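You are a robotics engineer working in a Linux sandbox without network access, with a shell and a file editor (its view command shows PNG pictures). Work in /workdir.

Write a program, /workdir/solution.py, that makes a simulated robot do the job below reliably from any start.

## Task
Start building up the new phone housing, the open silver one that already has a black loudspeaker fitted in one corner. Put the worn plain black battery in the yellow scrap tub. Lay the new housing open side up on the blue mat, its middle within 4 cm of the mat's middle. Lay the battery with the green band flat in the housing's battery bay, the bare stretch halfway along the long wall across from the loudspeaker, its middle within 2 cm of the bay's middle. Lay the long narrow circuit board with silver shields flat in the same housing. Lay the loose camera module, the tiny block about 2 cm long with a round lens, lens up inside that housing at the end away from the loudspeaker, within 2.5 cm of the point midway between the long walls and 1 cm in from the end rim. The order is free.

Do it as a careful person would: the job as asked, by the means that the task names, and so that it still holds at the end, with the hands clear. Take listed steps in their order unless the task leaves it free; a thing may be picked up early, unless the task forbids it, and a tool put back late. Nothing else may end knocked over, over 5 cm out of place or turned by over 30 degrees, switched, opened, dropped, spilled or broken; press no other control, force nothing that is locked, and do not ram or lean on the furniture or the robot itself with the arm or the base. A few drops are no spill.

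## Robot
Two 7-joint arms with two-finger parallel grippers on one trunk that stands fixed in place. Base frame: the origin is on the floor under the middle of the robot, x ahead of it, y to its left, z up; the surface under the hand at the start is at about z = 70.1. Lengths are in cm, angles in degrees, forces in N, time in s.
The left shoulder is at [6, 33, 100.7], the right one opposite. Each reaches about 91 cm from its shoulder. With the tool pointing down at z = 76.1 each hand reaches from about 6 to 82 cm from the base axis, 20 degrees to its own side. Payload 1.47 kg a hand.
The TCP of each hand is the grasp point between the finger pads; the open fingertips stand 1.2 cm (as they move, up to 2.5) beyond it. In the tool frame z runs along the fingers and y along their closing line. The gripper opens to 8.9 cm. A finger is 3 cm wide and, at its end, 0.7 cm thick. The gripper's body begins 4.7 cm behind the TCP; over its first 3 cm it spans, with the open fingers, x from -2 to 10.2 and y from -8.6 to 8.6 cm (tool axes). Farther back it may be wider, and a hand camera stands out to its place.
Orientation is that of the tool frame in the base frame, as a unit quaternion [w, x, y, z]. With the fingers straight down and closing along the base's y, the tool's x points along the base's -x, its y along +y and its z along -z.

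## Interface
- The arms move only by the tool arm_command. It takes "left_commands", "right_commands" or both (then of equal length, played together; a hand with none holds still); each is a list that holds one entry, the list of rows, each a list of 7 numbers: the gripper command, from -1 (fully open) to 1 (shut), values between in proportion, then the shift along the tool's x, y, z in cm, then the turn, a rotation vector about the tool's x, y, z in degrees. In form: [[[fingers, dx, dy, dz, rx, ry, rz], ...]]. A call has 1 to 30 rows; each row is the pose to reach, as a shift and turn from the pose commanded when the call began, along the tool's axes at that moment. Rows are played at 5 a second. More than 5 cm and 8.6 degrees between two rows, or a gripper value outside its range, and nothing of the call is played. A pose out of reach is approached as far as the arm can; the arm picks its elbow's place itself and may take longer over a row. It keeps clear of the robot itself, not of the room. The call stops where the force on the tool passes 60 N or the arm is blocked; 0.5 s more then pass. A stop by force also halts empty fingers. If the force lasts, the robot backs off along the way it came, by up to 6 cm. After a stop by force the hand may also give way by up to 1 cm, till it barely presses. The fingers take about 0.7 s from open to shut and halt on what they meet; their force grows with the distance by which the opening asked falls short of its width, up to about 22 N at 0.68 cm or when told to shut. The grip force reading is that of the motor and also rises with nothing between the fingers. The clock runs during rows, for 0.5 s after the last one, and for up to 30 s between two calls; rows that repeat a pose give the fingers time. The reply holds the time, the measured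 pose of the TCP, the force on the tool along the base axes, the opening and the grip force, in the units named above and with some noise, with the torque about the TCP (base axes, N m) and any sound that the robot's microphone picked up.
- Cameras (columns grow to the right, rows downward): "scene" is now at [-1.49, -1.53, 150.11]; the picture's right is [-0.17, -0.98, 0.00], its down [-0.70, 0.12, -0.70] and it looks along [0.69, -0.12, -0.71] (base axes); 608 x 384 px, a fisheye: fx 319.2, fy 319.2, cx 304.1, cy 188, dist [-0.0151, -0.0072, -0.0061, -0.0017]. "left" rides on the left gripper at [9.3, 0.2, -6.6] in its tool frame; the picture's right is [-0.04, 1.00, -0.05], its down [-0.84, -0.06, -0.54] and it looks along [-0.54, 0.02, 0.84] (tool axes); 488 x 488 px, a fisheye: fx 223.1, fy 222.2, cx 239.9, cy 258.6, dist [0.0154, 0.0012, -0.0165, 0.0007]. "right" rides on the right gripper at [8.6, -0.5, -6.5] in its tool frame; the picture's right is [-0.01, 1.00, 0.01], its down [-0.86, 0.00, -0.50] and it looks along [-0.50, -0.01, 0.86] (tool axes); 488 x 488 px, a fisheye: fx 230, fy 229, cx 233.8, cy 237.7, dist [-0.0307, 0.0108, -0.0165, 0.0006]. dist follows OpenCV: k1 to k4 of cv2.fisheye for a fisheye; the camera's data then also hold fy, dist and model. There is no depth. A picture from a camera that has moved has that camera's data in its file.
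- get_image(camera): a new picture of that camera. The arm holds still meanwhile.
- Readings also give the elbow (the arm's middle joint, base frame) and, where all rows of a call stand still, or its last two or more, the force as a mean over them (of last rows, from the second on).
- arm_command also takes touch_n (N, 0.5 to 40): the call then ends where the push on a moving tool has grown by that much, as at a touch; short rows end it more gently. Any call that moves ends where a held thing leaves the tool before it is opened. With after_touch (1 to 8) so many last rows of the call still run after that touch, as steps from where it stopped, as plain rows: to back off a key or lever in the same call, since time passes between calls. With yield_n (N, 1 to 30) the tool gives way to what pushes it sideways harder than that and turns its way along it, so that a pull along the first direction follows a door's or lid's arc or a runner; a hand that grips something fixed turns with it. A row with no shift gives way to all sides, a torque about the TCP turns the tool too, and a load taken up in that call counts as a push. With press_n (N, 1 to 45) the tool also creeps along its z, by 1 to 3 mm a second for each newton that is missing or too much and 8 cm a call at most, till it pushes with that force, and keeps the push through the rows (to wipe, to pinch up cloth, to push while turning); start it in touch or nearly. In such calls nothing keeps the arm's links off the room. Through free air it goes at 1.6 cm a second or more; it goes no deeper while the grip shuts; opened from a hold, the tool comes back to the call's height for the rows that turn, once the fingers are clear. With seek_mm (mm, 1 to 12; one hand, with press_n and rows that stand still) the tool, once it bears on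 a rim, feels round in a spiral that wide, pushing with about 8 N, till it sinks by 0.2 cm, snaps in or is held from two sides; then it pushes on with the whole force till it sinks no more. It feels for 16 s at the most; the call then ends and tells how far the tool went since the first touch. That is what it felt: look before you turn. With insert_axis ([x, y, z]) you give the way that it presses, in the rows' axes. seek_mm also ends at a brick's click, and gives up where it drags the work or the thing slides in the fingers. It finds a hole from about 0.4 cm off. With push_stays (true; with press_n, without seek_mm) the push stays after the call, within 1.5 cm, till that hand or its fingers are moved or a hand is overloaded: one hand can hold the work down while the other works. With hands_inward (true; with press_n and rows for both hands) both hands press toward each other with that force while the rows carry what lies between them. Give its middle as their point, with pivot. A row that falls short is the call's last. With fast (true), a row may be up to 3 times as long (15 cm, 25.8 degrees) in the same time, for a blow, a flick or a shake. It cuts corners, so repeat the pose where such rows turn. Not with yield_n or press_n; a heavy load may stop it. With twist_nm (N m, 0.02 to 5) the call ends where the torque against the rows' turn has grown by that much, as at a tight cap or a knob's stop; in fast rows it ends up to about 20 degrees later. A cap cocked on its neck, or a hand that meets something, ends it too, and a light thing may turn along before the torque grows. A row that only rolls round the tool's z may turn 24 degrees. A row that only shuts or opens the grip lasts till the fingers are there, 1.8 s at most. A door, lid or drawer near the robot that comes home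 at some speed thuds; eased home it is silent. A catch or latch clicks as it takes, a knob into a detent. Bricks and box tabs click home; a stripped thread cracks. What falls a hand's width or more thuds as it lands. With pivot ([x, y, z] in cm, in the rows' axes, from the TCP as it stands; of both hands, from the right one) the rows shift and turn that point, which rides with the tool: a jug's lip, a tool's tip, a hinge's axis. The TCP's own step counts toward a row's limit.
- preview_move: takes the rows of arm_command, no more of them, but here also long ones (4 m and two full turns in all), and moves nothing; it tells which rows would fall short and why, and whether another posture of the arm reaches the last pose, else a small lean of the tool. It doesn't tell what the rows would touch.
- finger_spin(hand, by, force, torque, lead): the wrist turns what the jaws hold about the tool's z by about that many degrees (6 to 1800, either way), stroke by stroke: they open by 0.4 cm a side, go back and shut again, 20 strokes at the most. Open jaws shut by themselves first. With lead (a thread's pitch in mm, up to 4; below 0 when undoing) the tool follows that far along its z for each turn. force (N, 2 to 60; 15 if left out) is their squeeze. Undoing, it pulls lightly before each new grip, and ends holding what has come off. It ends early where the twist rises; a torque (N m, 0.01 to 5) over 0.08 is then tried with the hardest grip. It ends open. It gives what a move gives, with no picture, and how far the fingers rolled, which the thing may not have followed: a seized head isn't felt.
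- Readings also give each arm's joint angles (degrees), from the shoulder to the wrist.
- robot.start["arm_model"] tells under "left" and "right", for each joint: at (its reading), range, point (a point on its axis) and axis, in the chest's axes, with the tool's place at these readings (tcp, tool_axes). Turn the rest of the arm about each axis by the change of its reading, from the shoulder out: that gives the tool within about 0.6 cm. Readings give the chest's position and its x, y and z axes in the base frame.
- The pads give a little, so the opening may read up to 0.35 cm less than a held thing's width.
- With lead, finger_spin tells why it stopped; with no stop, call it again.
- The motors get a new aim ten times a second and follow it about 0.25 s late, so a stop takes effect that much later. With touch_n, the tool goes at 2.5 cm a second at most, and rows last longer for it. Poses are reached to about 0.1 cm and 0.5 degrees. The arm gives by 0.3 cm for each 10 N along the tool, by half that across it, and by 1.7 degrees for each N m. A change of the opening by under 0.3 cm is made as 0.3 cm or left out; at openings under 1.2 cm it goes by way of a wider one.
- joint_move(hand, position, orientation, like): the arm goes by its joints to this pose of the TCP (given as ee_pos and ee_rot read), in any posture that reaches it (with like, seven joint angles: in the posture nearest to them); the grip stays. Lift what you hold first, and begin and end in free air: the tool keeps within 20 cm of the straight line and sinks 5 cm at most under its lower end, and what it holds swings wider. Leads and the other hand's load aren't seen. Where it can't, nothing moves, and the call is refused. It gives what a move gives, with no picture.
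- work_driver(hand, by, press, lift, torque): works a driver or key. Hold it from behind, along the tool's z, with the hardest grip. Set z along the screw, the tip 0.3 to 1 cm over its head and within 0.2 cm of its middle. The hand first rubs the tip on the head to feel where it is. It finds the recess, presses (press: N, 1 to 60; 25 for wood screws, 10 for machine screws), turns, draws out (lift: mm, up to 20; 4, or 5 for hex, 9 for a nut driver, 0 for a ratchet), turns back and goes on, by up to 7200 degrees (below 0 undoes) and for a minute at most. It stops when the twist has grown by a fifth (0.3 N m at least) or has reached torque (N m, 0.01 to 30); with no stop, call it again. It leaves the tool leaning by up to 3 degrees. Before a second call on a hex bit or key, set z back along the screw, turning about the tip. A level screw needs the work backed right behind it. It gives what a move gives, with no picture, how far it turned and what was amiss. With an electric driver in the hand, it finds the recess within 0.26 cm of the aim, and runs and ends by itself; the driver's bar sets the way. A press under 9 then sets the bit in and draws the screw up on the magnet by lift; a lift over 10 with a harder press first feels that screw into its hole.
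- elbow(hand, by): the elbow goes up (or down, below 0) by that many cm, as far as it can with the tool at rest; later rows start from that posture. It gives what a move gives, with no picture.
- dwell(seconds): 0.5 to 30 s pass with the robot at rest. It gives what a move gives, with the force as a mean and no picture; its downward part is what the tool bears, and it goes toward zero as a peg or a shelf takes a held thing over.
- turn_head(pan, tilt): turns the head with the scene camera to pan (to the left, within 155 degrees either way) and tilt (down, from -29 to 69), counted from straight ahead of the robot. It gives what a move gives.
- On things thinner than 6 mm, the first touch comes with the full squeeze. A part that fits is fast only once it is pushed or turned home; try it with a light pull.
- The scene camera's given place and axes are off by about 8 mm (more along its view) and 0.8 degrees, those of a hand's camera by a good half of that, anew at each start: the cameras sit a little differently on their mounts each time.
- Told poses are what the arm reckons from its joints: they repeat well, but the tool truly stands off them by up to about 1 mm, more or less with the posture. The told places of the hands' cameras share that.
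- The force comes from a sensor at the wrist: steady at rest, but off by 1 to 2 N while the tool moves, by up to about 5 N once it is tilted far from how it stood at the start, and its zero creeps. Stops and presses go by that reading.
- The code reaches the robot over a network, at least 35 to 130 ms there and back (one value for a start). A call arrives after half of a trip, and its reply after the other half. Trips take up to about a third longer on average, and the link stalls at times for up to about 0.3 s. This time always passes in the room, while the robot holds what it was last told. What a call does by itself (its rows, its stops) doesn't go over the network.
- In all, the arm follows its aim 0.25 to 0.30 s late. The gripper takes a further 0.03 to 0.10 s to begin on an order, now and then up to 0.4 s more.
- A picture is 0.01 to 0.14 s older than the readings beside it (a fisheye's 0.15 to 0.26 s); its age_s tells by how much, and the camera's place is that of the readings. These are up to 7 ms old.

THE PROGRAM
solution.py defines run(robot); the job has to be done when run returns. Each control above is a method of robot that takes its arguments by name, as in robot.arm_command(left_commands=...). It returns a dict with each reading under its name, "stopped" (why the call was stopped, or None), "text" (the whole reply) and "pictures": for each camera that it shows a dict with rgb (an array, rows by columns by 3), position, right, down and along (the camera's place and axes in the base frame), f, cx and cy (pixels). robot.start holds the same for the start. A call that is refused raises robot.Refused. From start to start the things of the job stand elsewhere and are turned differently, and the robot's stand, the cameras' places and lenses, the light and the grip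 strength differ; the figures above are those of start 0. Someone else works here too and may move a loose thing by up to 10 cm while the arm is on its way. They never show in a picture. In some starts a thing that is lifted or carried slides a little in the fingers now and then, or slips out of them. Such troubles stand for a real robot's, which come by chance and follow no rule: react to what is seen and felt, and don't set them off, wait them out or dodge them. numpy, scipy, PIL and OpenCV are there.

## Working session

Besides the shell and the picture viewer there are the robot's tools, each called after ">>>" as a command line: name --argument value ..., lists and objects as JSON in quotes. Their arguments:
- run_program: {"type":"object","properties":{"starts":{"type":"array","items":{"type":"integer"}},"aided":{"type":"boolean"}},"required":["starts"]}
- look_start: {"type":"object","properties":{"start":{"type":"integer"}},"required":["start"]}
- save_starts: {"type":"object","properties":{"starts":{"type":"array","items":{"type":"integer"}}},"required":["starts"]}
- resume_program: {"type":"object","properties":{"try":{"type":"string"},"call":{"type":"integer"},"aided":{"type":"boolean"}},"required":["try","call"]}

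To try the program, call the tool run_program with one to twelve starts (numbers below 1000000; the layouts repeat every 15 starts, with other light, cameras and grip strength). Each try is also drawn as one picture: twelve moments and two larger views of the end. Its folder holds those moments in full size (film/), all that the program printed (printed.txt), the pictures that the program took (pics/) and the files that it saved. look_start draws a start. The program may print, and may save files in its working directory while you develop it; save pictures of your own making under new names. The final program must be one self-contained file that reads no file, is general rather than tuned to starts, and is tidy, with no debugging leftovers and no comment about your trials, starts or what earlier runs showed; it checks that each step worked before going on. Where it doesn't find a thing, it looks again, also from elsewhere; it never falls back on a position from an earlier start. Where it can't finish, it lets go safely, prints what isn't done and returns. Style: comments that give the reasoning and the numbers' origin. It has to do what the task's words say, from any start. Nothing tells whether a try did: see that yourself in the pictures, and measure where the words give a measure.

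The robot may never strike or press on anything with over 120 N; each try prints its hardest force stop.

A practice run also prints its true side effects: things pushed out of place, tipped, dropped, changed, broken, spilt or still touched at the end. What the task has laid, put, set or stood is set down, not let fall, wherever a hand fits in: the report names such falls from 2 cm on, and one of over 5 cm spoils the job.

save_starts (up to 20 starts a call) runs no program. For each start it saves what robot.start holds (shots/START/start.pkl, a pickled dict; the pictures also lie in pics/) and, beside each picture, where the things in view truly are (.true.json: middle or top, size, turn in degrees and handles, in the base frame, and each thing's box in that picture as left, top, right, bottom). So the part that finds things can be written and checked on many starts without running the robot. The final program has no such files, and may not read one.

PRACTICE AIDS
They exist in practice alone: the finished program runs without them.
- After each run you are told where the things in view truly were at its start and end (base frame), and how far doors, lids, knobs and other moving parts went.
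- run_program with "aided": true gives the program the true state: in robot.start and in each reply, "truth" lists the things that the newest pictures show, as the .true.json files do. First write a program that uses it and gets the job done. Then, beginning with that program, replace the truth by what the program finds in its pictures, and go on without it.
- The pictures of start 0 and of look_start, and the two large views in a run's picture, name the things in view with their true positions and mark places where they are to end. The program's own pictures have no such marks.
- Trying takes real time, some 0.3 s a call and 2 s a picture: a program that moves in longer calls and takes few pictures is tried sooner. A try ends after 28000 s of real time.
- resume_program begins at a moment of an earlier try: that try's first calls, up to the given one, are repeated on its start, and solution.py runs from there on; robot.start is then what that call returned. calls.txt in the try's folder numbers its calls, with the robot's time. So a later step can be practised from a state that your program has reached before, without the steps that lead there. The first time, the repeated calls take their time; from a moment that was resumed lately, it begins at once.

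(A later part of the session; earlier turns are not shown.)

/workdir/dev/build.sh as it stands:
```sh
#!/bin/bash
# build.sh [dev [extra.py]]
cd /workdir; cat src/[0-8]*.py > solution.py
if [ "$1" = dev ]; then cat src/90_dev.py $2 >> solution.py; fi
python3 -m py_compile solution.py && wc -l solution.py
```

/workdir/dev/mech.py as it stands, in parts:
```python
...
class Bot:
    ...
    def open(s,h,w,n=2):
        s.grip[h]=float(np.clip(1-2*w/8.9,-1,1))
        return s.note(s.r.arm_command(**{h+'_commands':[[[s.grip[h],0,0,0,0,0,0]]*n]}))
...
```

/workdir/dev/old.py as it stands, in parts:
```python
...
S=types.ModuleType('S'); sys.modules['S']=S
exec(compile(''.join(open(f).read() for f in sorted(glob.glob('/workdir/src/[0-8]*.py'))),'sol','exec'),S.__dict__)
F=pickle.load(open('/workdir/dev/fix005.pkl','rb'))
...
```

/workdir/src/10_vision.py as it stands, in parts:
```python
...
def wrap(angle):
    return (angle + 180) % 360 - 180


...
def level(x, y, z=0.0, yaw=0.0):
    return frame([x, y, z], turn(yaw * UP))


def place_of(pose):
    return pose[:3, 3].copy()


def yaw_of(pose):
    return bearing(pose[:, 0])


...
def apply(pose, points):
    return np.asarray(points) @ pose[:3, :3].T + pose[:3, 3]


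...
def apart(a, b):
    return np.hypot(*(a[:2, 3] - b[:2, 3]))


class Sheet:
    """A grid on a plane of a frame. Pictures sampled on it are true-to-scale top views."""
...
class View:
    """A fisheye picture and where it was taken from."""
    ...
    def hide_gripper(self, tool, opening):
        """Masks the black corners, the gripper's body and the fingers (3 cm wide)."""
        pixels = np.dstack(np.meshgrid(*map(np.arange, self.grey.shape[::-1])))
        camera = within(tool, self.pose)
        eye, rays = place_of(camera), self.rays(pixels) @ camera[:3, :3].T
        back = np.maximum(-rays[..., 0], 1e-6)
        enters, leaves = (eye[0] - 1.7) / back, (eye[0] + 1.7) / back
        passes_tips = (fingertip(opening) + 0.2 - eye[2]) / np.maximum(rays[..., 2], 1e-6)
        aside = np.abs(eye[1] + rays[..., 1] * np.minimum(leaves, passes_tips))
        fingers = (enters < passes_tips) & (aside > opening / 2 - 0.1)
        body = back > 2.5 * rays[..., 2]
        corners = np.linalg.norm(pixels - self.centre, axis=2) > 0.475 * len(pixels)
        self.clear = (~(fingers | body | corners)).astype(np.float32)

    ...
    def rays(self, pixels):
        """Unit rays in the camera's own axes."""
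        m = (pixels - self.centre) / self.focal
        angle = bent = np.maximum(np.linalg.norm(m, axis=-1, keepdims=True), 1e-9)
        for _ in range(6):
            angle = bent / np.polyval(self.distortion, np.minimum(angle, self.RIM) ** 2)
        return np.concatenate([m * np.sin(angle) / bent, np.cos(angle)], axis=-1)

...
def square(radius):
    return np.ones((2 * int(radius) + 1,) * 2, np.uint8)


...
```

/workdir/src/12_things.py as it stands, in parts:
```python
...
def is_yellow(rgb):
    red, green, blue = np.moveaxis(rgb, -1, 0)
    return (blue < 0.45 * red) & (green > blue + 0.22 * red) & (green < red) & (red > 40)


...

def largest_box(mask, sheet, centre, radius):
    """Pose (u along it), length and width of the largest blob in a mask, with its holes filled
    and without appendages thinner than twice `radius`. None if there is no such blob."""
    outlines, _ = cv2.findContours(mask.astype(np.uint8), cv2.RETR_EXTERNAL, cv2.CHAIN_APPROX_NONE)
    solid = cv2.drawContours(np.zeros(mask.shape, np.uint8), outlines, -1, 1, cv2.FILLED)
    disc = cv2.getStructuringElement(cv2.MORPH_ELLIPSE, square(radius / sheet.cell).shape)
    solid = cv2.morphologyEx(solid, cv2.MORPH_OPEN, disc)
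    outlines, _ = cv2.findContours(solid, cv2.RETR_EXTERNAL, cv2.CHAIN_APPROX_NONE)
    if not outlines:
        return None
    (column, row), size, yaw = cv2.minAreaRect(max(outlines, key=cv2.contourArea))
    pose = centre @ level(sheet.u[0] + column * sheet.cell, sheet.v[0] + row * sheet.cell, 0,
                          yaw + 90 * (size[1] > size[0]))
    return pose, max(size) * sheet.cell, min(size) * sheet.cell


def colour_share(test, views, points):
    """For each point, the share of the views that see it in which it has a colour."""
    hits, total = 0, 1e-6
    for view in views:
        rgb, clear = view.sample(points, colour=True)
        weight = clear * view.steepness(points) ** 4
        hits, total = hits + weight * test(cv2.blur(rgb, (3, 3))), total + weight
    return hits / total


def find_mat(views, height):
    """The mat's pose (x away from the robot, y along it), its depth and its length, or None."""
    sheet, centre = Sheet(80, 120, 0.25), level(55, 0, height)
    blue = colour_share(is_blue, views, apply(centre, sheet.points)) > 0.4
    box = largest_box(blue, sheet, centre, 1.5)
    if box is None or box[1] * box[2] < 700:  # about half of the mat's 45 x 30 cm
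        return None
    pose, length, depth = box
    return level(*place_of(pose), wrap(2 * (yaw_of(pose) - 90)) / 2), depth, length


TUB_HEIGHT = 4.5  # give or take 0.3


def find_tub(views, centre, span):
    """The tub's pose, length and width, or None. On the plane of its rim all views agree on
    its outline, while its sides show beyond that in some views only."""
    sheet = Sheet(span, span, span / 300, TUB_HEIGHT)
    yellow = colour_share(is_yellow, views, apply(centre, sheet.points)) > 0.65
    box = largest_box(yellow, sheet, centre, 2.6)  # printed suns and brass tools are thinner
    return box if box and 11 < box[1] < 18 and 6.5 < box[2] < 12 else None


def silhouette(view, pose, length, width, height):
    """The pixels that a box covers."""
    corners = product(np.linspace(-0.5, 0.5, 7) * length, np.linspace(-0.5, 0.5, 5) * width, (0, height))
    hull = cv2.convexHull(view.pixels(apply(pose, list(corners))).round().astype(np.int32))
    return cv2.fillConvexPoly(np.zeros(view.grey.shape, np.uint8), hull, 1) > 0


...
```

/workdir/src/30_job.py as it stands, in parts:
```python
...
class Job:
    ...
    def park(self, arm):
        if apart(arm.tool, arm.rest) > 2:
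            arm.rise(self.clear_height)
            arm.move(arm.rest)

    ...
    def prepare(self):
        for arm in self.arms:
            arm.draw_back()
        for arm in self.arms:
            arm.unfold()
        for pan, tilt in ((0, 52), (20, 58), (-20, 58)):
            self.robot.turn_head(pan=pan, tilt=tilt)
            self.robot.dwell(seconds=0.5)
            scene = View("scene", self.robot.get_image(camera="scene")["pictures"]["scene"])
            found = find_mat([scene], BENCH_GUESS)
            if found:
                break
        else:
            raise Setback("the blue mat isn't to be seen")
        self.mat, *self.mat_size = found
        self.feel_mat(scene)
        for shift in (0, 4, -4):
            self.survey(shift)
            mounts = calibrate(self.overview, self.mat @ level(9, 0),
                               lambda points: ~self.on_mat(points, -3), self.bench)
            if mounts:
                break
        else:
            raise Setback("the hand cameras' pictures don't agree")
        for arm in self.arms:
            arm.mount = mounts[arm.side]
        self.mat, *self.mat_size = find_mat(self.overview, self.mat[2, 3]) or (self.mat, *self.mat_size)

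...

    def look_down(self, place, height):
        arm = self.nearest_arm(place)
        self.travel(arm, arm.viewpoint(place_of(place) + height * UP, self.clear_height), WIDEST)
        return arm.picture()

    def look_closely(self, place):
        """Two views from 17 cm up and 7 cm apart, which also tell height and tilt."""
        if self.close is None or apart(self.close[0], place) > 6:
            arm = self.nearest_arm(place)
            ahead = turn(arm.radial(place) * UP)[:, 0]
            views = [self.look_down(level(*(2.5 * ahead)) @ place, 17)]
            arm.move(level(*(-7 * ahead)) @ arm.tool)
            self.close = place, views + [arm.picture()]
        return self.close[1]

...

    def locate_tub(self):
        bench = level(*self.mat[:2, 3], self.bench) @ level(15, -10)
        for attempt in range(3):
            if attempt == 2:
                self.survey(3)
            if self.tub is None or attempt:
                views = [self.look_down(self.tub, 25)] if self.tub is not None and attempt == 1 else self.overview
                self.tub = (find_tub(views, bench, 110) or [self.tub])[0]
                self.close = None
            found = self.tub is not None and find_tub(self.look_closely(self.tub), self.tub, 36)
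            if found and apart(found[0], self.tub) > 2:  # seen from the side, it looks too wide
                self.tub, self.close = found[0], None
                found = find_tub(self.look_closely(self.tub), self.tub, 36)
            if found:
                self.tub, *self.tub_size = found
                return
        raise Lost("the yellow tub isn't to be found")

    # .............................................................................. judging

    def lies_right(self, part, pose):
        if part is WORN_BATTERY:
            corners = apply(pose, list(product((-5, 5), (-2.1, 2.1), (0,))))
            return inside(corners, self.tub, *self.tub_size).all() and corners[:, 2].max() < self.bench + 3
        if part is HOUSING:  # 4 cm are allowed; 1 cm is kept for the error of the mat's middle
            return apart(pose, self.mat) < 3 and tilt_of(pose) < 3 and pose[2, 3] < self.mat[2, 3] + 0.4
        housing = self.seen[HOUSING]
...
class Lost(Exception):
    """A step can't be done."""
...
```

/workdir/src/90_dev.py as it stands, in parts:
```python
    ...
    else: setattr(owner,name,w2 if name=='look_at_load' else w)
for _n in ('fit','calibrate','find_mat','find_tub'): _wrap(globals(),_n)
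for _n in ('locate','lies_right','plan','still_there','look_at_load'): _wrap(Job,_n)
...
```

View /workdir/view/a.png

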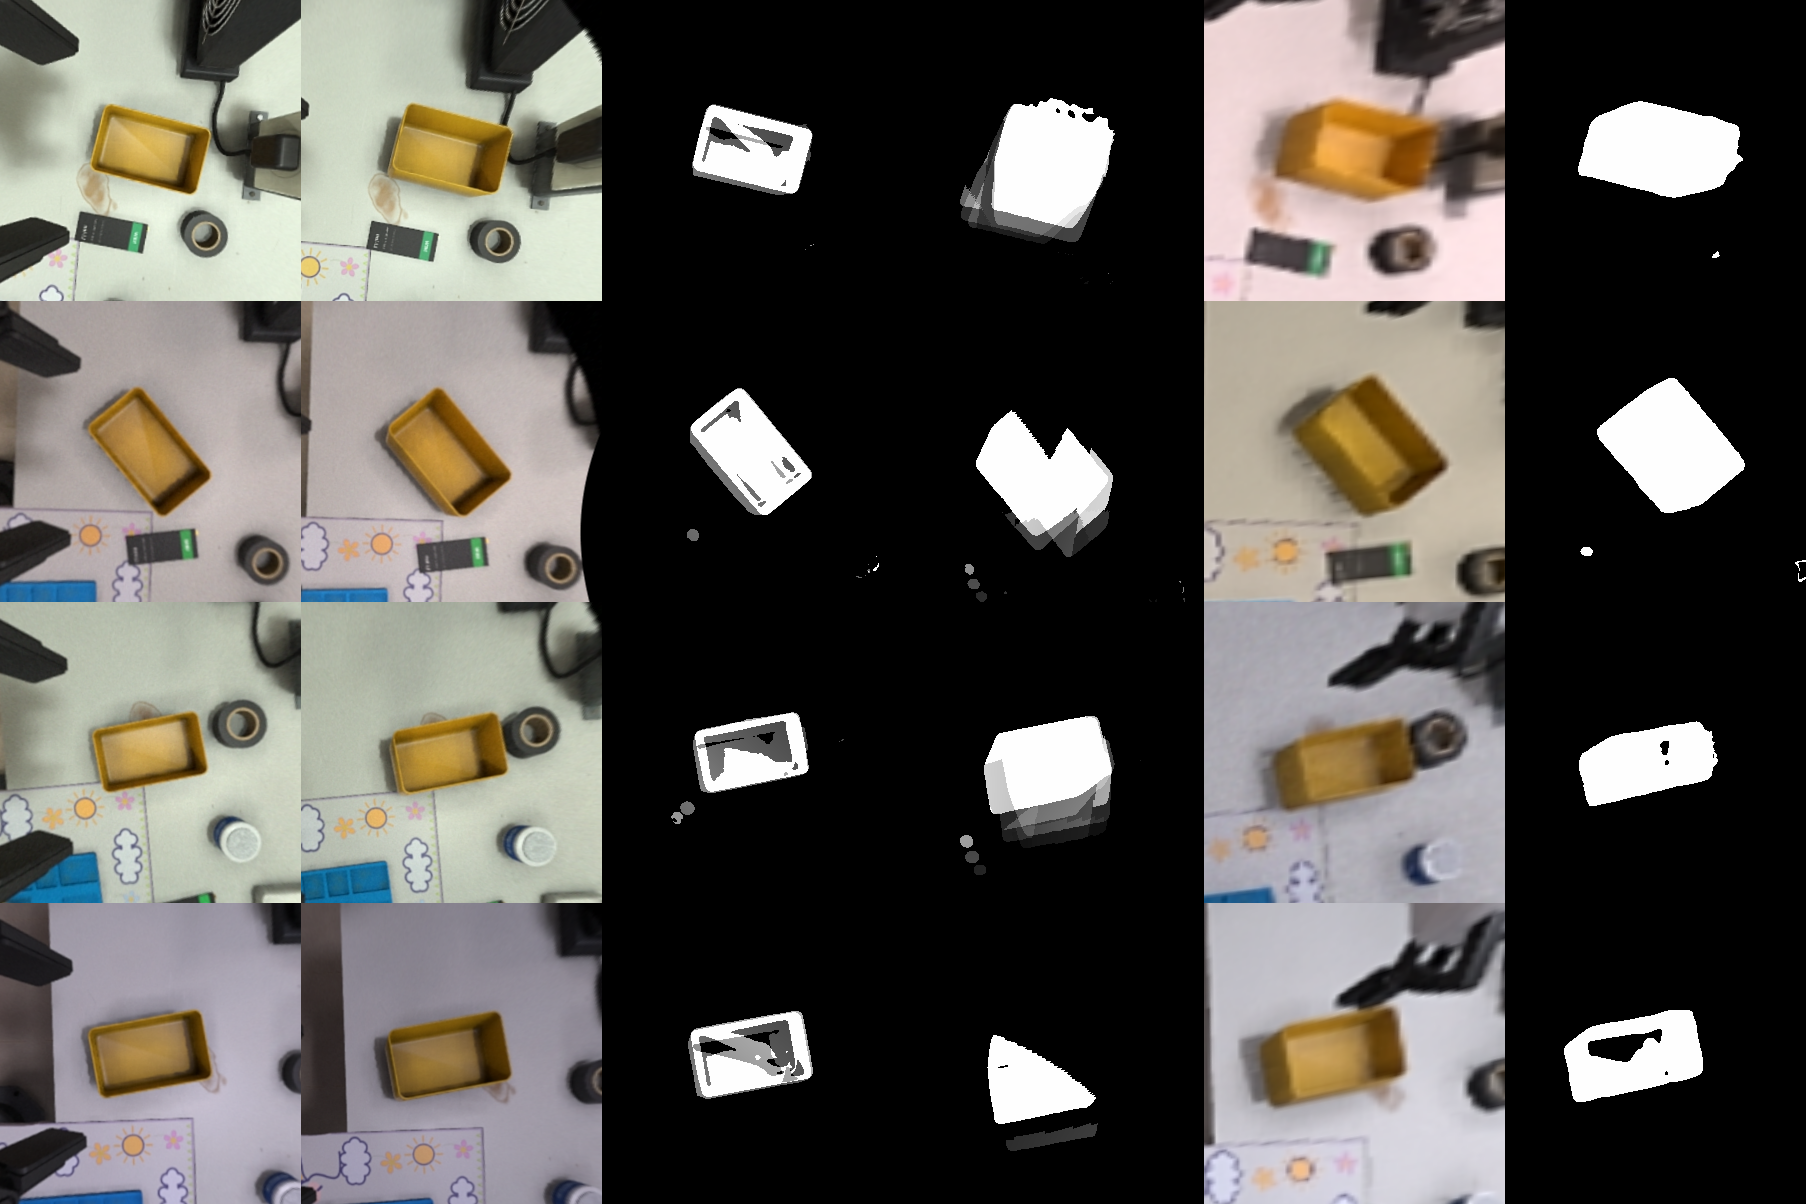

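```bash
cd /workdir && cat > dev/ed.py <<'E'
def sub(p,a,b,n=1):
    p='/workdir/src/'+p; s=open(p).read()
    assert s.count(a)>=1,(p,a); assert n==0 or s.count(a)==n,(p,a,s.count(a))
    open(p,'w').write(s.replace(a,b))
def span(p,a,z,b):
    """replace from a up to (not including) z"""
    p='/workdir/src/'+p; s=open(p).read(); assert s.count(a)==1,(a,s.count(a)); i=s.index(a); j=s.index(z,i+1) if z else len(s)
    open(p,'w').write(s[:i]+b+s[j:])
V,T,A,J='10_vision.py','12_things.py','20_arms.py','30_job.py'
E
cd dev && python3 - <<'E'
from ed import *
span(V,"        aside = np.abs(eye[1]","        body =",'''        first, last = (np.abs(eye[1] + rays[..., 1] * t) for t in (enters, np.minimum(leaves, passes_tips)))
        thickness = np.where(eye[2] + rays[..., 2] * enters > -1.7, 1.6, 5)  # pad, or its links
        fingers = (enters < passes_tips) & (last > opening / 2 - 0.1) & (first < opening / 2 + thickness)
''')
span(T,"def largest_box","def colour_share",'''def outlines(mask):
    return cv2.findContours(mask.astype(np.uint8), cv2.RETR_EXTERNAL, cv2.CHAIN_APPROX_NONE)[0]


def filled(mask):
    closed = cv2.morphologyEx(mask.astype(np.uint8), cv2.MORPH_CLOSE, square(2))
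    return cv2.drawContours(closed, outlines(closed), -1, 1, cv2.FILLED)


def boxes(mask, sheet, centre, radius):
    """Pose (u along it), length and width of each blob in a mask, largest first, without
    appendages thinner than twice `radius`."""
    disc = cv2.getStructuringElement(cv2.MORPH_ELLIPSE, square(radius / sheet.cell).shape)
    solid = cv2.morphologyEx(filled(mask), cv2.MORPH_OPEN, disc)
    for outline in sorted(outlines(solid), key=cv2.contourArea, reverse=True):
        (column, row), size, yaw = cv2.minAreaRect(outline)
        pose = centre @ level(sheet.u[0] + column * sheet.cell, sheet.v[0] + row * sheet.cell, 0,
                              yaw + 90 * (size[1] > size[0]))
        yield pose, max(size) * sheet.cell, min(size) * sheet.cell


''')
span(T,"    box = largest_box(blue","TUB_HEIGHT = 4.5",'''    for pose, length, depth in boxes(blue, sheet, centre, 1.5):
        if length * depth > 700:  # about half of the mat's 45 x 30 cm
            return level(*place_of(pose), wrap(2 * (yaw_of(pose) - 90)) / 2), depth, length
    return None


''')
span(T,"def find_tub","def silhouette",'''def find_tubs(views, centre, span, slack=0):
    """Pose, length and width of what is yellow and about 14 x 8.5 cm. On the plane of the rim
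    all views agree on its outline; from one side only, it looks up to `slack` larger."""
    sheet = Sheet(span, span, span / 300, TUB_HEIGHT)
    yellow = colour_share(lambda rgb: filled(is_yellow(rgb)), views, apply(centre, sheet.points)) > 0.9
    return [box for box in boxes(yellow, sheet, centre, 2.6)  # printed suns and brass tools are thinner
            if 11 < box[1] < 17 + slack and 6.5 < box[2] < 11 + slack]


''')
sub(T,"(blue < 0.45 * red)","(blue < 0.5 * red)")
span(J,"    def locate_tub","    # .............................................................................. judging",'''    def tub_leads(self):
        if self.tub is not None:
            yield self.tub
        for scene in self.look_about():
            for pose, _, _ in find_tubs([scene], level(65, 0, self.bench), 130, slack=7)[:2]:
                yield pose

    def locate_tub(self):
        for lead in self.tub_leads():
            for _ in range(3):
                found = find_tubs(self.look_closely(lead, 1.5), lead, 40, slack=3)
                if not found:
                    break
                if apart(found[0][0], lead) < 1.5:  # else look again: from aside it seems too wide
                    self.tub, *self.tub_size = found[0]
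                    return
                lead = found[0][0]
        raise Lost("the yellow tub isn't to be found")

''')
sub(J,"def look_closely(self, place):","def look_closely(self, place, tolerance=6):")
sub(J,"apart(self.close[0], place) > 6:","apart(self.close[0], place) > tolerance:")
span(J,"        for pan, tilt in ((0, 52)","            found = find_mat([scene]","        for scene in self.look_about():\n")
sub(J,"    def look_down(self",'''    def look_about(self):
        """The head camera's views of the bench, past the resting hands."""
        for pan, tilt in ((0, 52), (25, 58), (-25, 58)):
            for arm in self.arms:
                self.park(arm)
            self.robot.turn_head(pan=pan, tilt=tilt)
            self.robot.dwell(seconds=0.5)
            yield View("scene", self.robot.get_image(camera="scene")["pictures"]["scene"])

    def look_down(self''')
sub('90_dev.py',"'find_tub'","'find_tubs'")
E
sed -i 's/tb=S.find_tub(V,.*,110)/tb=(S.find_tubs([view(pics(run,"scene_")[0],run)],S.level(65,0,z),130,7) or [None])[0]/; s/tb2=S.find_tub(\(.*\),36)/tb2=(S.find_tubs(\1,36) or [None])[0]/; s/if s<3/if s<0/' t4.py; python3 t4.py | grep -v mat; cd ..; dev/build.sh dev
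```

```text
   tub (array([ 0.78, -0.18, -1.91]), array([18.67, 10.59])) (array([-0.09, -0.12,  0.04]), array([13.21,  8.15])) [8.2, 13.1, 4.8]
   tub (array([ 0.84, -1.67,  0.19]), array([15.04, 11.87])) (array([-0.06,  0.15,  0.6 ]), array([14.27,  8.14])) [8.4, 14.5, 4.3]
   tub (array([ 1.01, -1.75,  3.57]), array([14.34,  9.5 ])) (array([ 0.14, -0.24, -0.38]), array([12.96,  8.01])) [8.2, 13.3, 4.2]
   tub (array([-0.24, -1.32,  0.96]), array([15.05, 11.26])) (array([0.04, 0.17, 0.96]), array([13.68,  8.02])) [8.0, 14.0, 4.3]
   tub (array([ 1.05, -0.89, -0.31]), array([16.32,  7.73])) (array([ 0.05,  0.09, -0.31]), array([12.9 ,  7.67])) [7.9, 13.2, 4.3]
   tub (array([-2.66, -0.3 , -2.53]), array([16.07,  8.65])) (array([-0.21,  0.1 , -0.3 ]), array([13.59,  8.26])) [8.8, 14.2, 4.2]
   tub (array([ 3.89, -0.89,  0.26]), array([15.91,  8.17])) (array([-0.06,  0.03, -0.26]), array([14.07,  8.91])) [8.9, 13.8, 4.8]
   tub (array([0.81, 1.2 , 0.46]), array([13.54, 10.54])) (array([-0.02,  0.13,  0.46]), array([12.86,  7.87])) [7.9, 13.1, 4.4]
1332 solution.py
```

>>> run_program --starts '[1,2]' --aided true

```text
start 1: the program ran to its end; ended at 1002 s after 622 calls; force stops 0; side effects: none; picture: runs/009_start1/film.png
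truly, at the start (base frame, cm): worn phone battery middle [49.4, 0.2, 70.3], turned 81.0 degrees; scrap tub top [68.3, -29.3, 70.2], turned -40.0 degrees; new phone housing middle [39.5, 28.5, 73.3], turned -78.0 degrees; blue silicone mat middle [46.5, 12.0, 70.1], turned -91.0 degrees; new phone battery middle [70.4, -15.8, 70.0], turned -96.0 degrees; new housing battery bay top [38.6, 29.6, 73.0], turned -78.0 degrees; logic board middle [72.3, 8.5, 70.0], turned -174.0 degrees; camera module middle [58.8, 20.1, 70.4], turned -85.0 degrees; new housing bracket seat top [46.0, 30.3, 73.1], turned -78.0 degrees; tool case lid middle [40.7, 28.0, 72.8], turned to -0.0 degrees (shut 0.0, open 178.0); small red and white brush middle [44.9, 24.9, 70.7], turned 101.0 degrees; bamboo probe stick middle [44.6, 25.6, 70.6], turned 103.0 degrees; teal screwdriver middle [42.6, 29.0, 70.9], turned -69.0 degrees; faceted silver screwdriver middle [41.7, 26.9, 70.9], turned -73.0 degrees; cracked loudspeaker middle [34.8, 25.1, 73.2], turned -78.0 degrees; clear tool case middle [40.7, 28.1, 71.2], turned -79.0 degrees
truly, at the end (base frame, cm): worn phone battery middle [68.4, -29.4, 70.4], turned 140.0 degrees; scrap tub top [68.4, -29.4, 70.2], turned -40.0 degrees; new phone housing middle [46.8, 11.9, 70.4], turned -18.0 degrees; blue silicone mat middle [46.5, 12.0, 70.1], turned -91.0 degrees; new phone battery middle [45.1, 10.7, 70.5], turned -19.0 degrees; new housing battery bay top [45.4, 11.7, 70.2], turned -18.0 degrees; logic board middle [48.5, 13.5, 70.5], turned -16.0 degrees; camera module middle [48.4, 16.7, 70.5], turned -108.0 degrees; new housing bracket seat top [48.6, 18.5, 70.2], turned -18.0 degrees; tool case lid middle [40.7, 28.0, 72.8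], turned to -0.0 degrees (shut 0.0, open 178.0); ribbed driver swivel cap middle [37.0, 28.1, 70.9], turned to 0.0 degrees (shut 0.0, open 360.0); teal driver swivel cap middle [36.8, 26.7, 70.9], turned to -0.0 degrees (shut 0.0, open 360.0); ribbed silver screwdriver middle [42.8, 30.4, 71.0], turned -68.0 degrees; teal screwdriver middle [42.6, 29.0, 70.9], turned -69.0 degrees; faceted driver swivel cap middle [35.8, 25.1, 70.9], turned to 0.0 degrees (shut 0.0, open 360.0); clear tool case middle [40.7, 28.1, 71.2], turned -79.0 degrees
truly, parts that move: tool case lid turns from 0 (shut) to 178 (open) degrees: -0 at the start, -0 to -0 on the way, -0 at the end; blue ringed driver swivel cap turns from 0 (shut) to 360 (open) degrees: 0 at the start, 0 to 0 on the way, 0 at the end; teal driver swivel cap turns from 0 (shut) to 360 (open) degrees: -0 at the start, -0 to -0 on the way, -0 at the end; faceted driver swivel cap turns from 0 (shut) to 360 (open) degrees: 0 at the start, 0 to 0 on the way, 0 at the end; black ringed driver swivel cap turns from 0 (shut) to 360 (open) degrees: -0 at the start, -0 to -0 on the way, -0 at the end; tweezer leg turns from 0 (shut) to 3 (open) degrees: -0 at the start, -0 to -0 on the way, -0 at the end; clear drawer slides from -42 (shut) to 130 (open) mm: 0 at the start, 0 to 0 on the way, 0 at the end; extractor rotor turns from 0 (shut) to 360 (open) degrees: -0 at the start, -0 to -0 on the way, -0 at the end
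Trying again: the worn battery slipped out of the fingers
Trying again: the worn battery slipped out of the fingers
Not done: laying the new battery in its bay (the new housing isn't to be found)
Not done: laying the new housing on the mat (the new housing isn't to be found)
Not done: laying the camera module in the housing (the new housing isn't to be found)
Not done: laying the circuit board in the housing (the new housing isn't to be found)

start 2: the program ran to its end; ended at 1336 s after 854 calls; force stops 0; side effects: none; picture: runs/009_start2/film.png
truly, at the start (base frame, cm): worn phone battery middle [50.1, -0.8, 71.0], turned -90.0 degrees; scrap tub top [65.7, -21.5, 71.0], turned 113.0 degrees; new phone housing middle [43.1, 28.5, 74.1], turned -77.0 degrees; blue silicone mat middle [47.6, 11.3, 70.9], turned -94.0 degrees; new phone battery middle [72.3, 5.2, 70.8], turned -99.0 degrees; new housing battery bay top [42.2, 29.6, 73.8], turned -77.0 degrees; logic board middle [70.8, 13.0, 70.7], turned -113.0 degrees; camera module middle [60.1, 18.9, 71.1], turned -75.0 degrees; new housing bracket seat top [49.6, 30.4, 73.9], turned -77.0 degrees; yellow scrap tub middle [65.7, -21.5, 72.7], turned 113.0 degrees; cable bracket middle [58.5, -2.3, 71.0], turned -81.0 degrees; alcohol damper pot middle [77.0, -9.4, 72.1], turned -51.0 degrees; tool case lid middle [44.4, 28.0, 73.5], turned to -0.0 degrees (shut 0.0, open 178.0); cracked loudspeaker middle [38.5, 25.0, 73.9], turned -77.0 degrees; new charging board middle [36.1, 27.9, 74.0], turned -77.0 degrees; teal screwdriver middle [46.2, 29.0, 71.7], turned -68.0 degrees
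truly, at the end (base frame, cm): worn phone battery middle [65.7, -21.2, 71.2], turned -67.0 degrees; scrap tub top [65.6, -21.4, 71.0], turned 113.0 degrees; new phone housing middle [48.0, 11.4, 71.2], turned -19.0 degrees; blue silicone mat middle [47.6, 11.3, 70.9], turned -94.0 degrees; new phone battery middle [46.3, 10.8, 71.1], turned 162.0 degrees; new housing battery bay top [46.6, 11.2, 71.0], turned -19.0 degrees; logic board middle [50.1, 13.1, 71.2], turned -19.0 degrees; camera module middle [49.7, 16.0, 71.2], turned -109.0 degrees; new housing bracket seat top [49.8, 17.9, 71.0], turned -19.0 degrees; tool case lid middle [44.4, 27.9, 73.5], turned to -0.0 degrees (shut 0.0, open 178.0); ribbed driver swivel cap middle [40.7, 28.0, 71.7], turned to 0.9 degrees (shut 0.0, open 360.0); teal driver swivel cap middle [40.5, 26.6, 71.7], turned to 0.9 degrees (shut 0.0, open 360.0); faceted driver swivel cap middle [39.5, 25.0, 71.6], turned to 1.0 degrees (shut 0.0, open 360.0); ribbed silver screwdriver middle [46.5, 30.4, 71.8], turned -67.0 degrees; clear tool case middle [44.4, 28.0, 72.0], turned -78.0 degrees; teal screwdriver middle [46.3, 29.0, 71.7], turned -68.0 degrees
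truly, parts that move: tool case lid turns from 0 (shut) to 178 (open) degrees: -0 at the start, -0 to -0 on the way, -0 at the end; faceted driver swivel cap turns from 0 (shut) to 360 (open) degrees: 0 at the start, 0 to 1 on the way, 1 at the end; teal driver swivel cap turns from 0 (shut) to 360 (open) degrees: -0 at the start, -0 to 0.9 on the way, 0.9 at the end; black ringed driver swivel cap turns from 0 (shut) to 360 (open) degrees: -0 at the start, -0 to -0 on the way, 0 at the end; blue ringed driver swivel cap turns from 0 (shut) to 360 (open) degrees: 0 at the start, 0 to 0 on the way, -0 at the end; tweezer leg turns from 0 (shut) to 3 (open) degrees: -0 at the start, -0 to -0 on the way, -0 at the end; clear drawer slides from -42 (shut) to 130 (open) mm: 0 at the start, 0 to 0 on the way, 0 at the end; ribbed driver swivel cap turns from 0 (shut) to 360 (open) degrees: 0.9 at the start, 0.9 to 0.9 on the way, 0.9 at the end
Trying again: the fingers didn't close on the circuit board
Trying again: the new battery slipped out of the fingers
Trying again: a finger met something beside the new battery
Trying again: the fingers didn't close on the new battery
Trying again: the fingers didn't close on the new battery
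Trying again: a finger met something beside the new battery
Trying again: the fingers didn't close on the new battery
Trying again: the fingers didn't close on the new battery
Trying again: the fingers didn't close on the new battery
Trying again: the new battery slipped out of the fingers
Not done: laying the new battery in its bay (the new housing isn't to be found)
Not done: laying the new housing on the mat (the new housing isn't to be found)
Not done: laying the camera module in the housing (the new housing isn't to be found)
Not done: laying the circuit board in the housing (the new housing isn't to be found)
```

```bash
cd /workdir; grep -v '  \. ' runs/009_start1/log.txt | cut -c1-210 | head -120
```

```text
  7  13.5 = find_mat [v?] 70.10 -> [<49.56 11.35 70.10 y-0.8 t0.0> 30.86 45.70] (0.0s) 
  8  14.7    ! left hand out of reach, approached as far as the arm can: row 1
 11  27.4 = feel left <49.56 11.35 74.12 y-0.8 t0.0> -> -1.51 (0.0s) 
 11  27.4 > survey  0
 13  29.9    ! left hand out of reach, approached as far as the arm can: row 1
 17  33.8    ! left hand out of reach, approached as far as the arm can: row 1
 21  38.2    ! left hand out of reach, approached as far as the arm can: row 1
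 31  53.0    ! left hand out of reach, approached as far as the arm can: row 1
 36  62.9    ! right hand out of reach, approached as far as the arm can: row 1
 40  68.0    ! right hand out of reach, approached as far as the arm can: row 1
 44  73.6    ! right hand out of reach, approached as far as the arm can: row 1
 54  89.6    ! right hand out of reach, approached as far as the arm can: row 1
 57  95.1 = calibrate [v1 v2 v3 v4 v5 ..] <58.56 11.22 70.09 y-0.8 t0.0> fn 69.84 -> {left:[ 0.17  0.31 -0.45 -0.29 -0.1   0.45] right:[ 0.29  0.5  -0.68  0.01 -0.05  0.28]} (9.3s) 
 57  95.1 = find_mat [v1 v2 v3 v4 v5 ..] 70.09 -> [<46.38 11.88 70.09 y-0.0 t0.0> 30.75 45.25] (0.2s) 
 57  95.1 > settle  worn battery
 61 110.9 = find_tubs [v?] <65.00 0.00 69.84 y0.0 t0.0> 130 -> [[<70.11 -29.75 69.84 y50.2 t0.0> 14.98 11.87]] (0.0s) 
 62 112.6    ! right hand out of reach, approached as far as the arm can: row 1
 68 118.8 = find_tubs [v14 v15] <70.11 -29.75 69.84 y50.2 t0.0> 40 -> [[<68.22 -29.31 69.84 y-129.8 t0.0> 14.00 8.00]] (0.0s) 
 74 123.6 = find_tubs [v16 v17] <68.22 -29.31 69.84 y-129.8 t0.0> 40 -> [[<68.26 -29.26 69.84 y50.2 t0.0> 14.00 8.00]] (0.0s) 
 75 126.1    ! right hand out of reach, approached as far as the arm can: row 1
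 81 131.6    fit worn battery [v18 v19] 4 -> [0.94 <49.30 0.19 69.97 y-9.6 t0.0>] moved 0.13 ERR [ 0.09  0.03 -0.18] yaw -0.6 truetilt 0
 81 131.6    fit worn battery [v18 v19] 6 -> [0.94 <49.31 0.18 70.00 y-9.7 t2.7>] moved 0.01 ERR [ 0.09  0.03 -0.15] yaw -0.7 truetilt 0
 81 131.6 = locate  worn battery -> <49.30 0.19 69.97 y-9.6 t0.0> (1.8s) ERR [ 0.09  0.03 -0.18] yaw -0.6 truetilt 0
 81 131.6 = lies_right  worn battery <49.30 0.19 69.97 y-9.6 t0.0> -> False (0.0s) 
 81 131.6 = plan  worn battery <49.30 0.19 69.97 y-9.6 t0.0> [<68.26 -29.26 69.99 y50.2 t0.0> <68.26 -29.26 69.99 y-129.8 t0.0>] [G(0,0,0,4.2) G(-2,0,0,4.2) G(2,0,0,4.2)] -> [right G(0,0,0,4.2) <0.00 0.00 2.38 
 81 131.6 > pick  right worn battery <49.30 0.19 69.97 y-9.6 t0.0> G(0,0,0,4.2) <0.00 0.00 2.38 y0.0 t0.0>
 84 138.1 = feel right <49.30 0.19 74.19 y-9.6 t0.0> -> -0.03 (0.0s) 
 86 139.2    fit worn battery [v20] 3 -> [0.92 <49.28 0.18 69.97 y-9.5 t0.0>] moved 0.03 ERR [ 0.12  0.04 -0.18] yaw -0.5 truetilt 0
 87 142.5 = feel right <49.30 0.19 72.19 y-9.6 t0.0> -> 0.10 (0.0s) 
 89 144.7 > carry  <68.26 -29.26 69.99 y50.2 t0.0> 75.24
 91 149.4    ! stopped in row 12 (right hand): the held thing left the tool; the commanded pose is now the measured one
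 91 149.4 PRINT Trying again: the worn battery slipped out of the fingers
 98 156.2 = find_tubs [v21 v22] <68.26 -29.26 69.84 y50.2 t0.0> 40 -> [[<68.22 -29.31 69.84 y-129.8 t0.0> 14.00 8.00]] (0.0s) 
104 161.1    fit worn battery [v23 v24] 4 -> [0.94 <59.69 -16.04 69.60 y-156.9 t0.0>] moved 0.10 ERR [ 0.08 -0.1  -0.25] yaw 0.1 truetilt 0
104 161.1    fit worn battery [v23 v24] 6 -> [0.93 <59.69 -16.04 69.61 y-156.8 t0.9>] moved 0.00 ERR [ 0.08 -0.1  -0.24] yaw 0.2 truetilt 0
104 161.1 = locate  worn battery -> <59.69 -16.04 69.60 y-156.9 t0.0> (0.4s) ERR [ 0.08 -0.1  -0.25] yaw 0.1 truetilt 0
104 161.1 = lies_right  worn battery <59.69 -16.04 69.60 y-156.9 t0.0> -> False (0.0s) 
104 161.1 = plan  worn battery <59.69 -16.04 69.60 y-156.9 t0.0> [<68.22 -29.31 69.99 y-129.8 t0.0> <68.22 -29.31 69.99 y50.2 t0.0>] [G(0,0,0,4.2) G(-2,0,0,4.2) G(2,0,0,4.2)] -> [right G(0,0,0,4.2) <0.00 0.00 2
104 161.1 > pick  right worn battery <59.69 -16.04 69.60 y-156.9 t0.0> G(0,0,0,4.2) <0.00 0.00 2.38 y180.0 t0.0>
106 166.8 = feel right <59.69 -16.04 73.82 y23.1 t0.0> -> -0.02 (0.0s) 
108 167.9    fit worn battery [v25] 3 -> [0.95 <59.62 -16.07 69.60 y-156.9 t0.0>] moved 0.08 ERR [ 0.15 -0.09 -0.25] yaw 0.1 truetilt 0
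110 172.1 = feel right <59.69 -16.04 71.82 y23.1 t0.0> -> 0.23 (0.0s) 
112 174.4 > carry  <68.22 -29.31 69.99 y-129.8 t0.0> 75.24
113 176.3    ! stopped in row 6 (right hand): the held thing left the tool; the commanded pose is now the measured one
113 176.3 PRINT Trying again: the worn battery slipped out of the fingers
115 178.0    ! right hand out of reach, approached as far as the arm can: row 1
121 182.9 = find_tubs [v26 v27] <68.22 -29.31 69.84 y-129.8 t0.0> 40 -> [[<68.26 -29.26 69.84 y50.2 t0.0> 14.00 8.00]] (0.0s) 
122 184.0    ! right hand out of reach, approached as far as the arm can: row 1
128 189.6    fit worn battery [v28 v29] 4 -> [0.90 <59.85 -16.30 69.61 y19.0 t0.0>] moved 0.15 ERR [ 0.01 -0.11 -0.24] yaw 0.0 truetilt 0
128 189.6    fit worn battery [v28 v29] 6 -> [0.90 <59.85 -16.30 69.62 y19.0 t2.5>] moved 0.01 ERR [ 0.02 -0.11 -0.23] yaw 0.0 truetilt 0
128 189.6 = locate  worn battery -> <59.85 -16.30 69.61 y19.0 t0.0> (0.4s) ERR [ 0.01 -0.11 -0.24] yaw 0.0 truetilt 0
128 189.6 = lies_right  worn battery <59.85 -16.30 69.61 y19.0 t0.0> -> False (0.0s) 
128 189.6 = plan  worn battery <59.85 -16.30 69.61 y19.0 t0.0> [<68.26 -29.26 69.99 y50.2 t0.0> <68.26 -29.26 69.99 y-129.8 t0.0>] [G(0,0,0,4.2) G(-2,0,0,4.2) G(2,0,0,4.2)] -> [right G(0,0,0,4.2) <0.00 0.00 2.3
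128 189.6 > pick  right worn battery <59.85 -16.30 69.61 y19.0 t0.0> G(0,0,0,4.2) <0.00 0.00 2.38 y0.0 t0.0>
130 194.7 = feel right <59.85 -16.30 73.84 y19.0 t0.0> -> -0.04 (0.0s) 
132 195.8    fit worn battery [v30] 3 -> [0.92 <59.73 -16.35 69.61 y19.1 t0.0>] moved 0.13 ERR [ 0.14 -0.11 -0.24] yaw 0.1 truetilt 0
134 199.9 = feel right <59.85 -16.30 71.84 y19.0 t0.0> -> 0.22 (0.0s) 
136 202.2 > carry  <68.26 -29.26 69.99 y50.2 t0.0> 75.24
140 207.5    inhand v31 0.89 change <-0.10 0.00 -0.15 y0.0 t0.7> ERR [ 0.05 -0.03 -0.2 ] yaw -0.1 truetilt 0 | nominal ERR [-0.05 -0.03 -0.05] yaw -0.1 truetilt 0
140 207.5 = still_there  worn battery v31 -> True (0.0s) 
140 207.5 > carry  <68.26 -29.26 75.24 y50.2 t0.0> 75.24
142 209.5 > lower  <68.26 -29.26 70.99 y50.2 t0.0> 0.80 0
143 212.4 = feel right <68.26 -29.26 73.37 y50.2 t0.0> 0 -> 0.07 (0.0s) 
152 221.3 = find_tubs [v32 v33] <68.26 -29.26 69.84 y50.2 t0.0> 40 -> [[<68.28 -29.35 69.84 y-130.7 t0.0> 14.06 8.01]] (0.0s) 
152 221.3    fit worn battery [v32 v33] 4 -> [0.97 <68.37 -29.36 70.07 y49.8 t0.0>] moved 0.18 ERR [-0.01 -0.05 -0.18] yaw -0.2 truetilt 0
152 221.3    fit worn battery [v32 v33] 6 -> [0.97 <68.37 -29.37 70.07 y49.8 t0.7>] moved 0.01 ERR [-0.   -0.04 -0.18] yaw -0.2 truetilt 0
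152 221.3 = locate  worn battery -> <68.37 -29.36 70.07 y49.8 t0.0> (0.3s) ERR [-0.01 -0.05 -0.18] yaw -0.2 truetilt 0
152 221.3 = lies_right  worn battery <68.37 -29.36 70.07 y49.8 t0.0> -> True (0.0s) 
152 221.3 > settle  new housing
154 229.0    ! left hand out of reach, approached as far as the arm can: row 1
160 234.7    fit new housing [v34 v35] 4 -> [0.68 <39.40 28.49 72.78 y12.6 t0.0>] moved 0.22 ERR [-0.1   0.01 -0.17] yaw 0.6 truetilt 1
160 234.7    fit new housing [v34 v35] 6 -> [0.69 <39.41 28.50 72.79 y12.7 t1.9>] moved 0.01 ERR [-0.09  0.02 -0.16] yaw 0.7 truetilt 1
160 234.7 = locate  new housing -> <39.41 28.50 72.79 y12.7 t1.9> (4.5s) ERR [-0.09  0.02 -0.16] yaw 0.7 truetilt 1
160 234.7 = lies_right  new housing <39.41 28.50 72.79 y12.7 t1.9> -> False (0.0s) 
161 236.7    ! left hand out of reach, approached as far as the arm can: row 1
164 239.5 = plan  new housing <39.41 28.50 72.79 y12.7 t1.9> [<46.38 11.88 70.09 y90.0 t0.0> <46.38 11.88 70.09 y75.0 t0.0> <46.38 11.88 70.09 y105.0 t0.0> <45.38 11.88 70.09 y90.0 t0.0> <45.38 11.88 70.09 y75.
164 239.5 > pick  left new housing <39.41 28.50 72.79 y12.7 t1.9> G(-0.5,0,0,7.8) <-0.50 0.00 1.61 y0.0 t0.0>
165 240.6    ! left hand out of reach, approached as far as the arm can: row 1
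167 244.3 = feel left <38.91 28.50 75.98 y12.7 t1.9> -> 0.05 (0.0s) 
169 245.4    fit new housing [v37] 3 -> [0.53 <39.33 28.43 72.79 y12.7 t1.9>] moved 0.10 ERR [-0.18 -0.03 -0.16] yaw 0.7 truetilt 1
171 249.5 = feel left <38.92 28.43 73.98 y12.7 t1.9> -> 0.39 (0.0s) 
173 251.9 > carry  <46.38 11.88 70.09 y75.0 t0.0> 73.59
176 257.2 = feel left <46.25 11.39 72.80 y75.0 t0.0> -> 0.03 (0.0s) 
178 258.3    inhand v38 0.33 change <0.50 0.00 -0.02 y0.0 t2.0> ERR [0.53 0.01 0.18] yaw 0.2 truetilt 3 | nominal ERR [0.03 0.01 0.19] yaw 0.2 truetilt 3
178 258.3 > carry  <46.38 11.88 71.19 y75.0 t0.0> 71.19
180 260.9 > lower  <46.38 11.88 70.09 y75.0 t0.0> 1.06
182 264.3 = feel left <46.25 11.39 71.70 y75.0 t0.0> 0.30 -> 0.39 (0.0s) 
191 275.0    fit new housing [v39 v40] 4 -> [0.61 <46.27 11.99 70.02 y74.5 t0.0>] moved 0.07 ERR [ 0.06  0.15 -0.03] yaw -0.5 truetilt 0
191 275.0    fit new housing [v39 v40] 6 -> [0.61 <46.29 12.04 70.03 y74.4 t1.1>] moved 0.04 ERR [ 0.1   0.15 -0.02] yaw -0.6 truetilt 0
191 275.0 = locate  new housing -> <46.29 12.04 70.03 y74.4 t1.1> (1.1s) ERR [ 0.1   0.15 -0.02] yaw -0.6 truetilt 0
191 275.0 = lies_right  new housing <46.29 12.04 70.03 y74.4 t1.1> -> True (0.0s) 
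191 275.0 > settle  camera module
191 275.0    fit new housing [v39 v40] 4 -> [0.61 <46.27 11.99 70.02 y74.5 t0.0>] moved 0.04 ERR [ 0.06  0.15 -0.03] yaw -0.5 truetilt 0
191 275.0    fit new housing [v39 v40] 6 -> [0.61 <46.29 12.04 70.03 y74.4 t1.1>] moved 0.04 ERR [ 0.1   0.15 -0.02] yaw -0.6 truetilt 0
191 275.0 = locate  new housing -> <46.29 12.04 70.03 y74.4 t1.1> (1.0s) ERR [ 0.1   0.15 -0.02] yaw -0.6 truetilt 0
191 275.0 = lies_right  new housing <46.29 12.04 70.03 y74.4 t1.1> -> True (0.0s) 
192 282.1    ! left hand out of reach, approached as far as the arm can: row 1
198 287.2    fit camera module [v41 v42] 4 -> [0.73 <58.72 20.15 70.01 y10.6 t0.0>] moved 0.05 ERR [-0.08  0.05 -0.14] yaw 5.6 truetilt 0
198 287.2 = locate  camera module -> <58.72 20.15 70.01 y10.6 t0.0> (4.6s) ERR [-0.08  0.05 -0.14] yaw 5.6 truetilt 0
198 287.2 = lies_right camera module False local <11.14 -9.80 0.08 y-63.8 t1.1> true <11.13 -9.86 0.10 y-70.0 t0.0> 0
201 290.5 = plan  camera module <58.72 20.15 70.01 y10.6 t0.0> [<47.67 16.84 70.00 y164.5 t1.1> <47.67 16.84 70.00 y-15.5 t1.1>] [G(-0.46,0,0,0.92) G(-1.3,0,0,0.92) G(0.4,0,0,0.92)] -> [left G(-0.46,0,0,0.92) <
201 290.5 > pick  left camera module <58.72 20.15 70.01 y10.6 t0.0> G(-0.46,0,0,0.92) <-0.46 0.00 2.50 y0.0 t0.0>
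202 291.6    ! left hand out of reach, approached as far as the arm can: row 1
204 296.6 = feel left <58.26 20.06 74.53 y10.6 t0.0> -> 0.08 (0.0s) 
206 297.7    fit camera module [v44] 3 -> [0.89 <58.65 20.08 70.01 y4.4 t0.0>] moved 0.10 ERR [-0.15 -0.01 -0.14] yaw -0.6 truetilt 0
207 300.9 = feel left <58.26 20.06 72.53 y10.6 t0.0> -> 0.09 (0.0s) 
209 303.4 > carry  <47.67 16.84 70.00 y-15.5 t1.1> 71.25
213 307.4    fit new housing [v45] 3 -> [0.53 <46.20 11.97 70.03 y75.2 t1.1>] moved 0.11 ERR [ 0.01  0.21 -0.02] yaw 0.2 truetilt 0
213 307.4 = still_there  camera module v45 -> True (0.1s) 
213 307.4 > carry  <47.67 16.84 71.10 y-15.5 t1.1> 71.10
215 309.3 > lower  <47.67 16.84 70.00 y-15.5 t1.1> 1.06
217 312.5 = feel left <47.22 17.01 72.50 y-15.5 t1.1> 0.30 -> 0.38 (0.0s) 
226 321.0    fit new housing [v46 v47] 4 -> [0.62 <46.27 12.01 70.00 y74.6 t0.0>] moved 0.03 ERR [ 0.07  0.15 -0.05] yaw -0.4 truetilt 0
226 321.0    fit new housing [v46 v47] 6 -> [0.62 <46.29 12.04 70.02 y74.5 t0.9>] moved 0.04 ERR [ 0.11  0.15 -0.03] yaw -0.5 truetilt 0
226 321.0 = locate  new housing -> <46.27 12.01 70.00 y74.6 t0.0> (1.1s) ERR [ 0.07  0.15 -0.05] yaw -0.4 truetilt 0
226 321.0 = lies_right  new housing <46.27 12.01 70.00 y74.6 t0.0> -> True (0.0s) 
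226 321.0    fit camera module [v46 v47] 4 -> [0.93 <47.67 16.81 70.11 y-16.4 t0.0>] moved 0.02 ERR [-0.03 -0.   -0.14] yaw -1.4 truetilt 0
226 321.0 = locate  camera module -> <47.67 16.81 70.11 y-16.4 t0.0> (0.4s) ERR [-0.03 -0.   -0.14] yaw -1.4 truetilt 0
226 321.0 = lies_right camera module True local <5.00 -0.07 0.11 y-91.0 t0.0> true <5.07 0.01 0.20 y-90.0 t0.0> 0
226 321.0 > settle  circuit board
```

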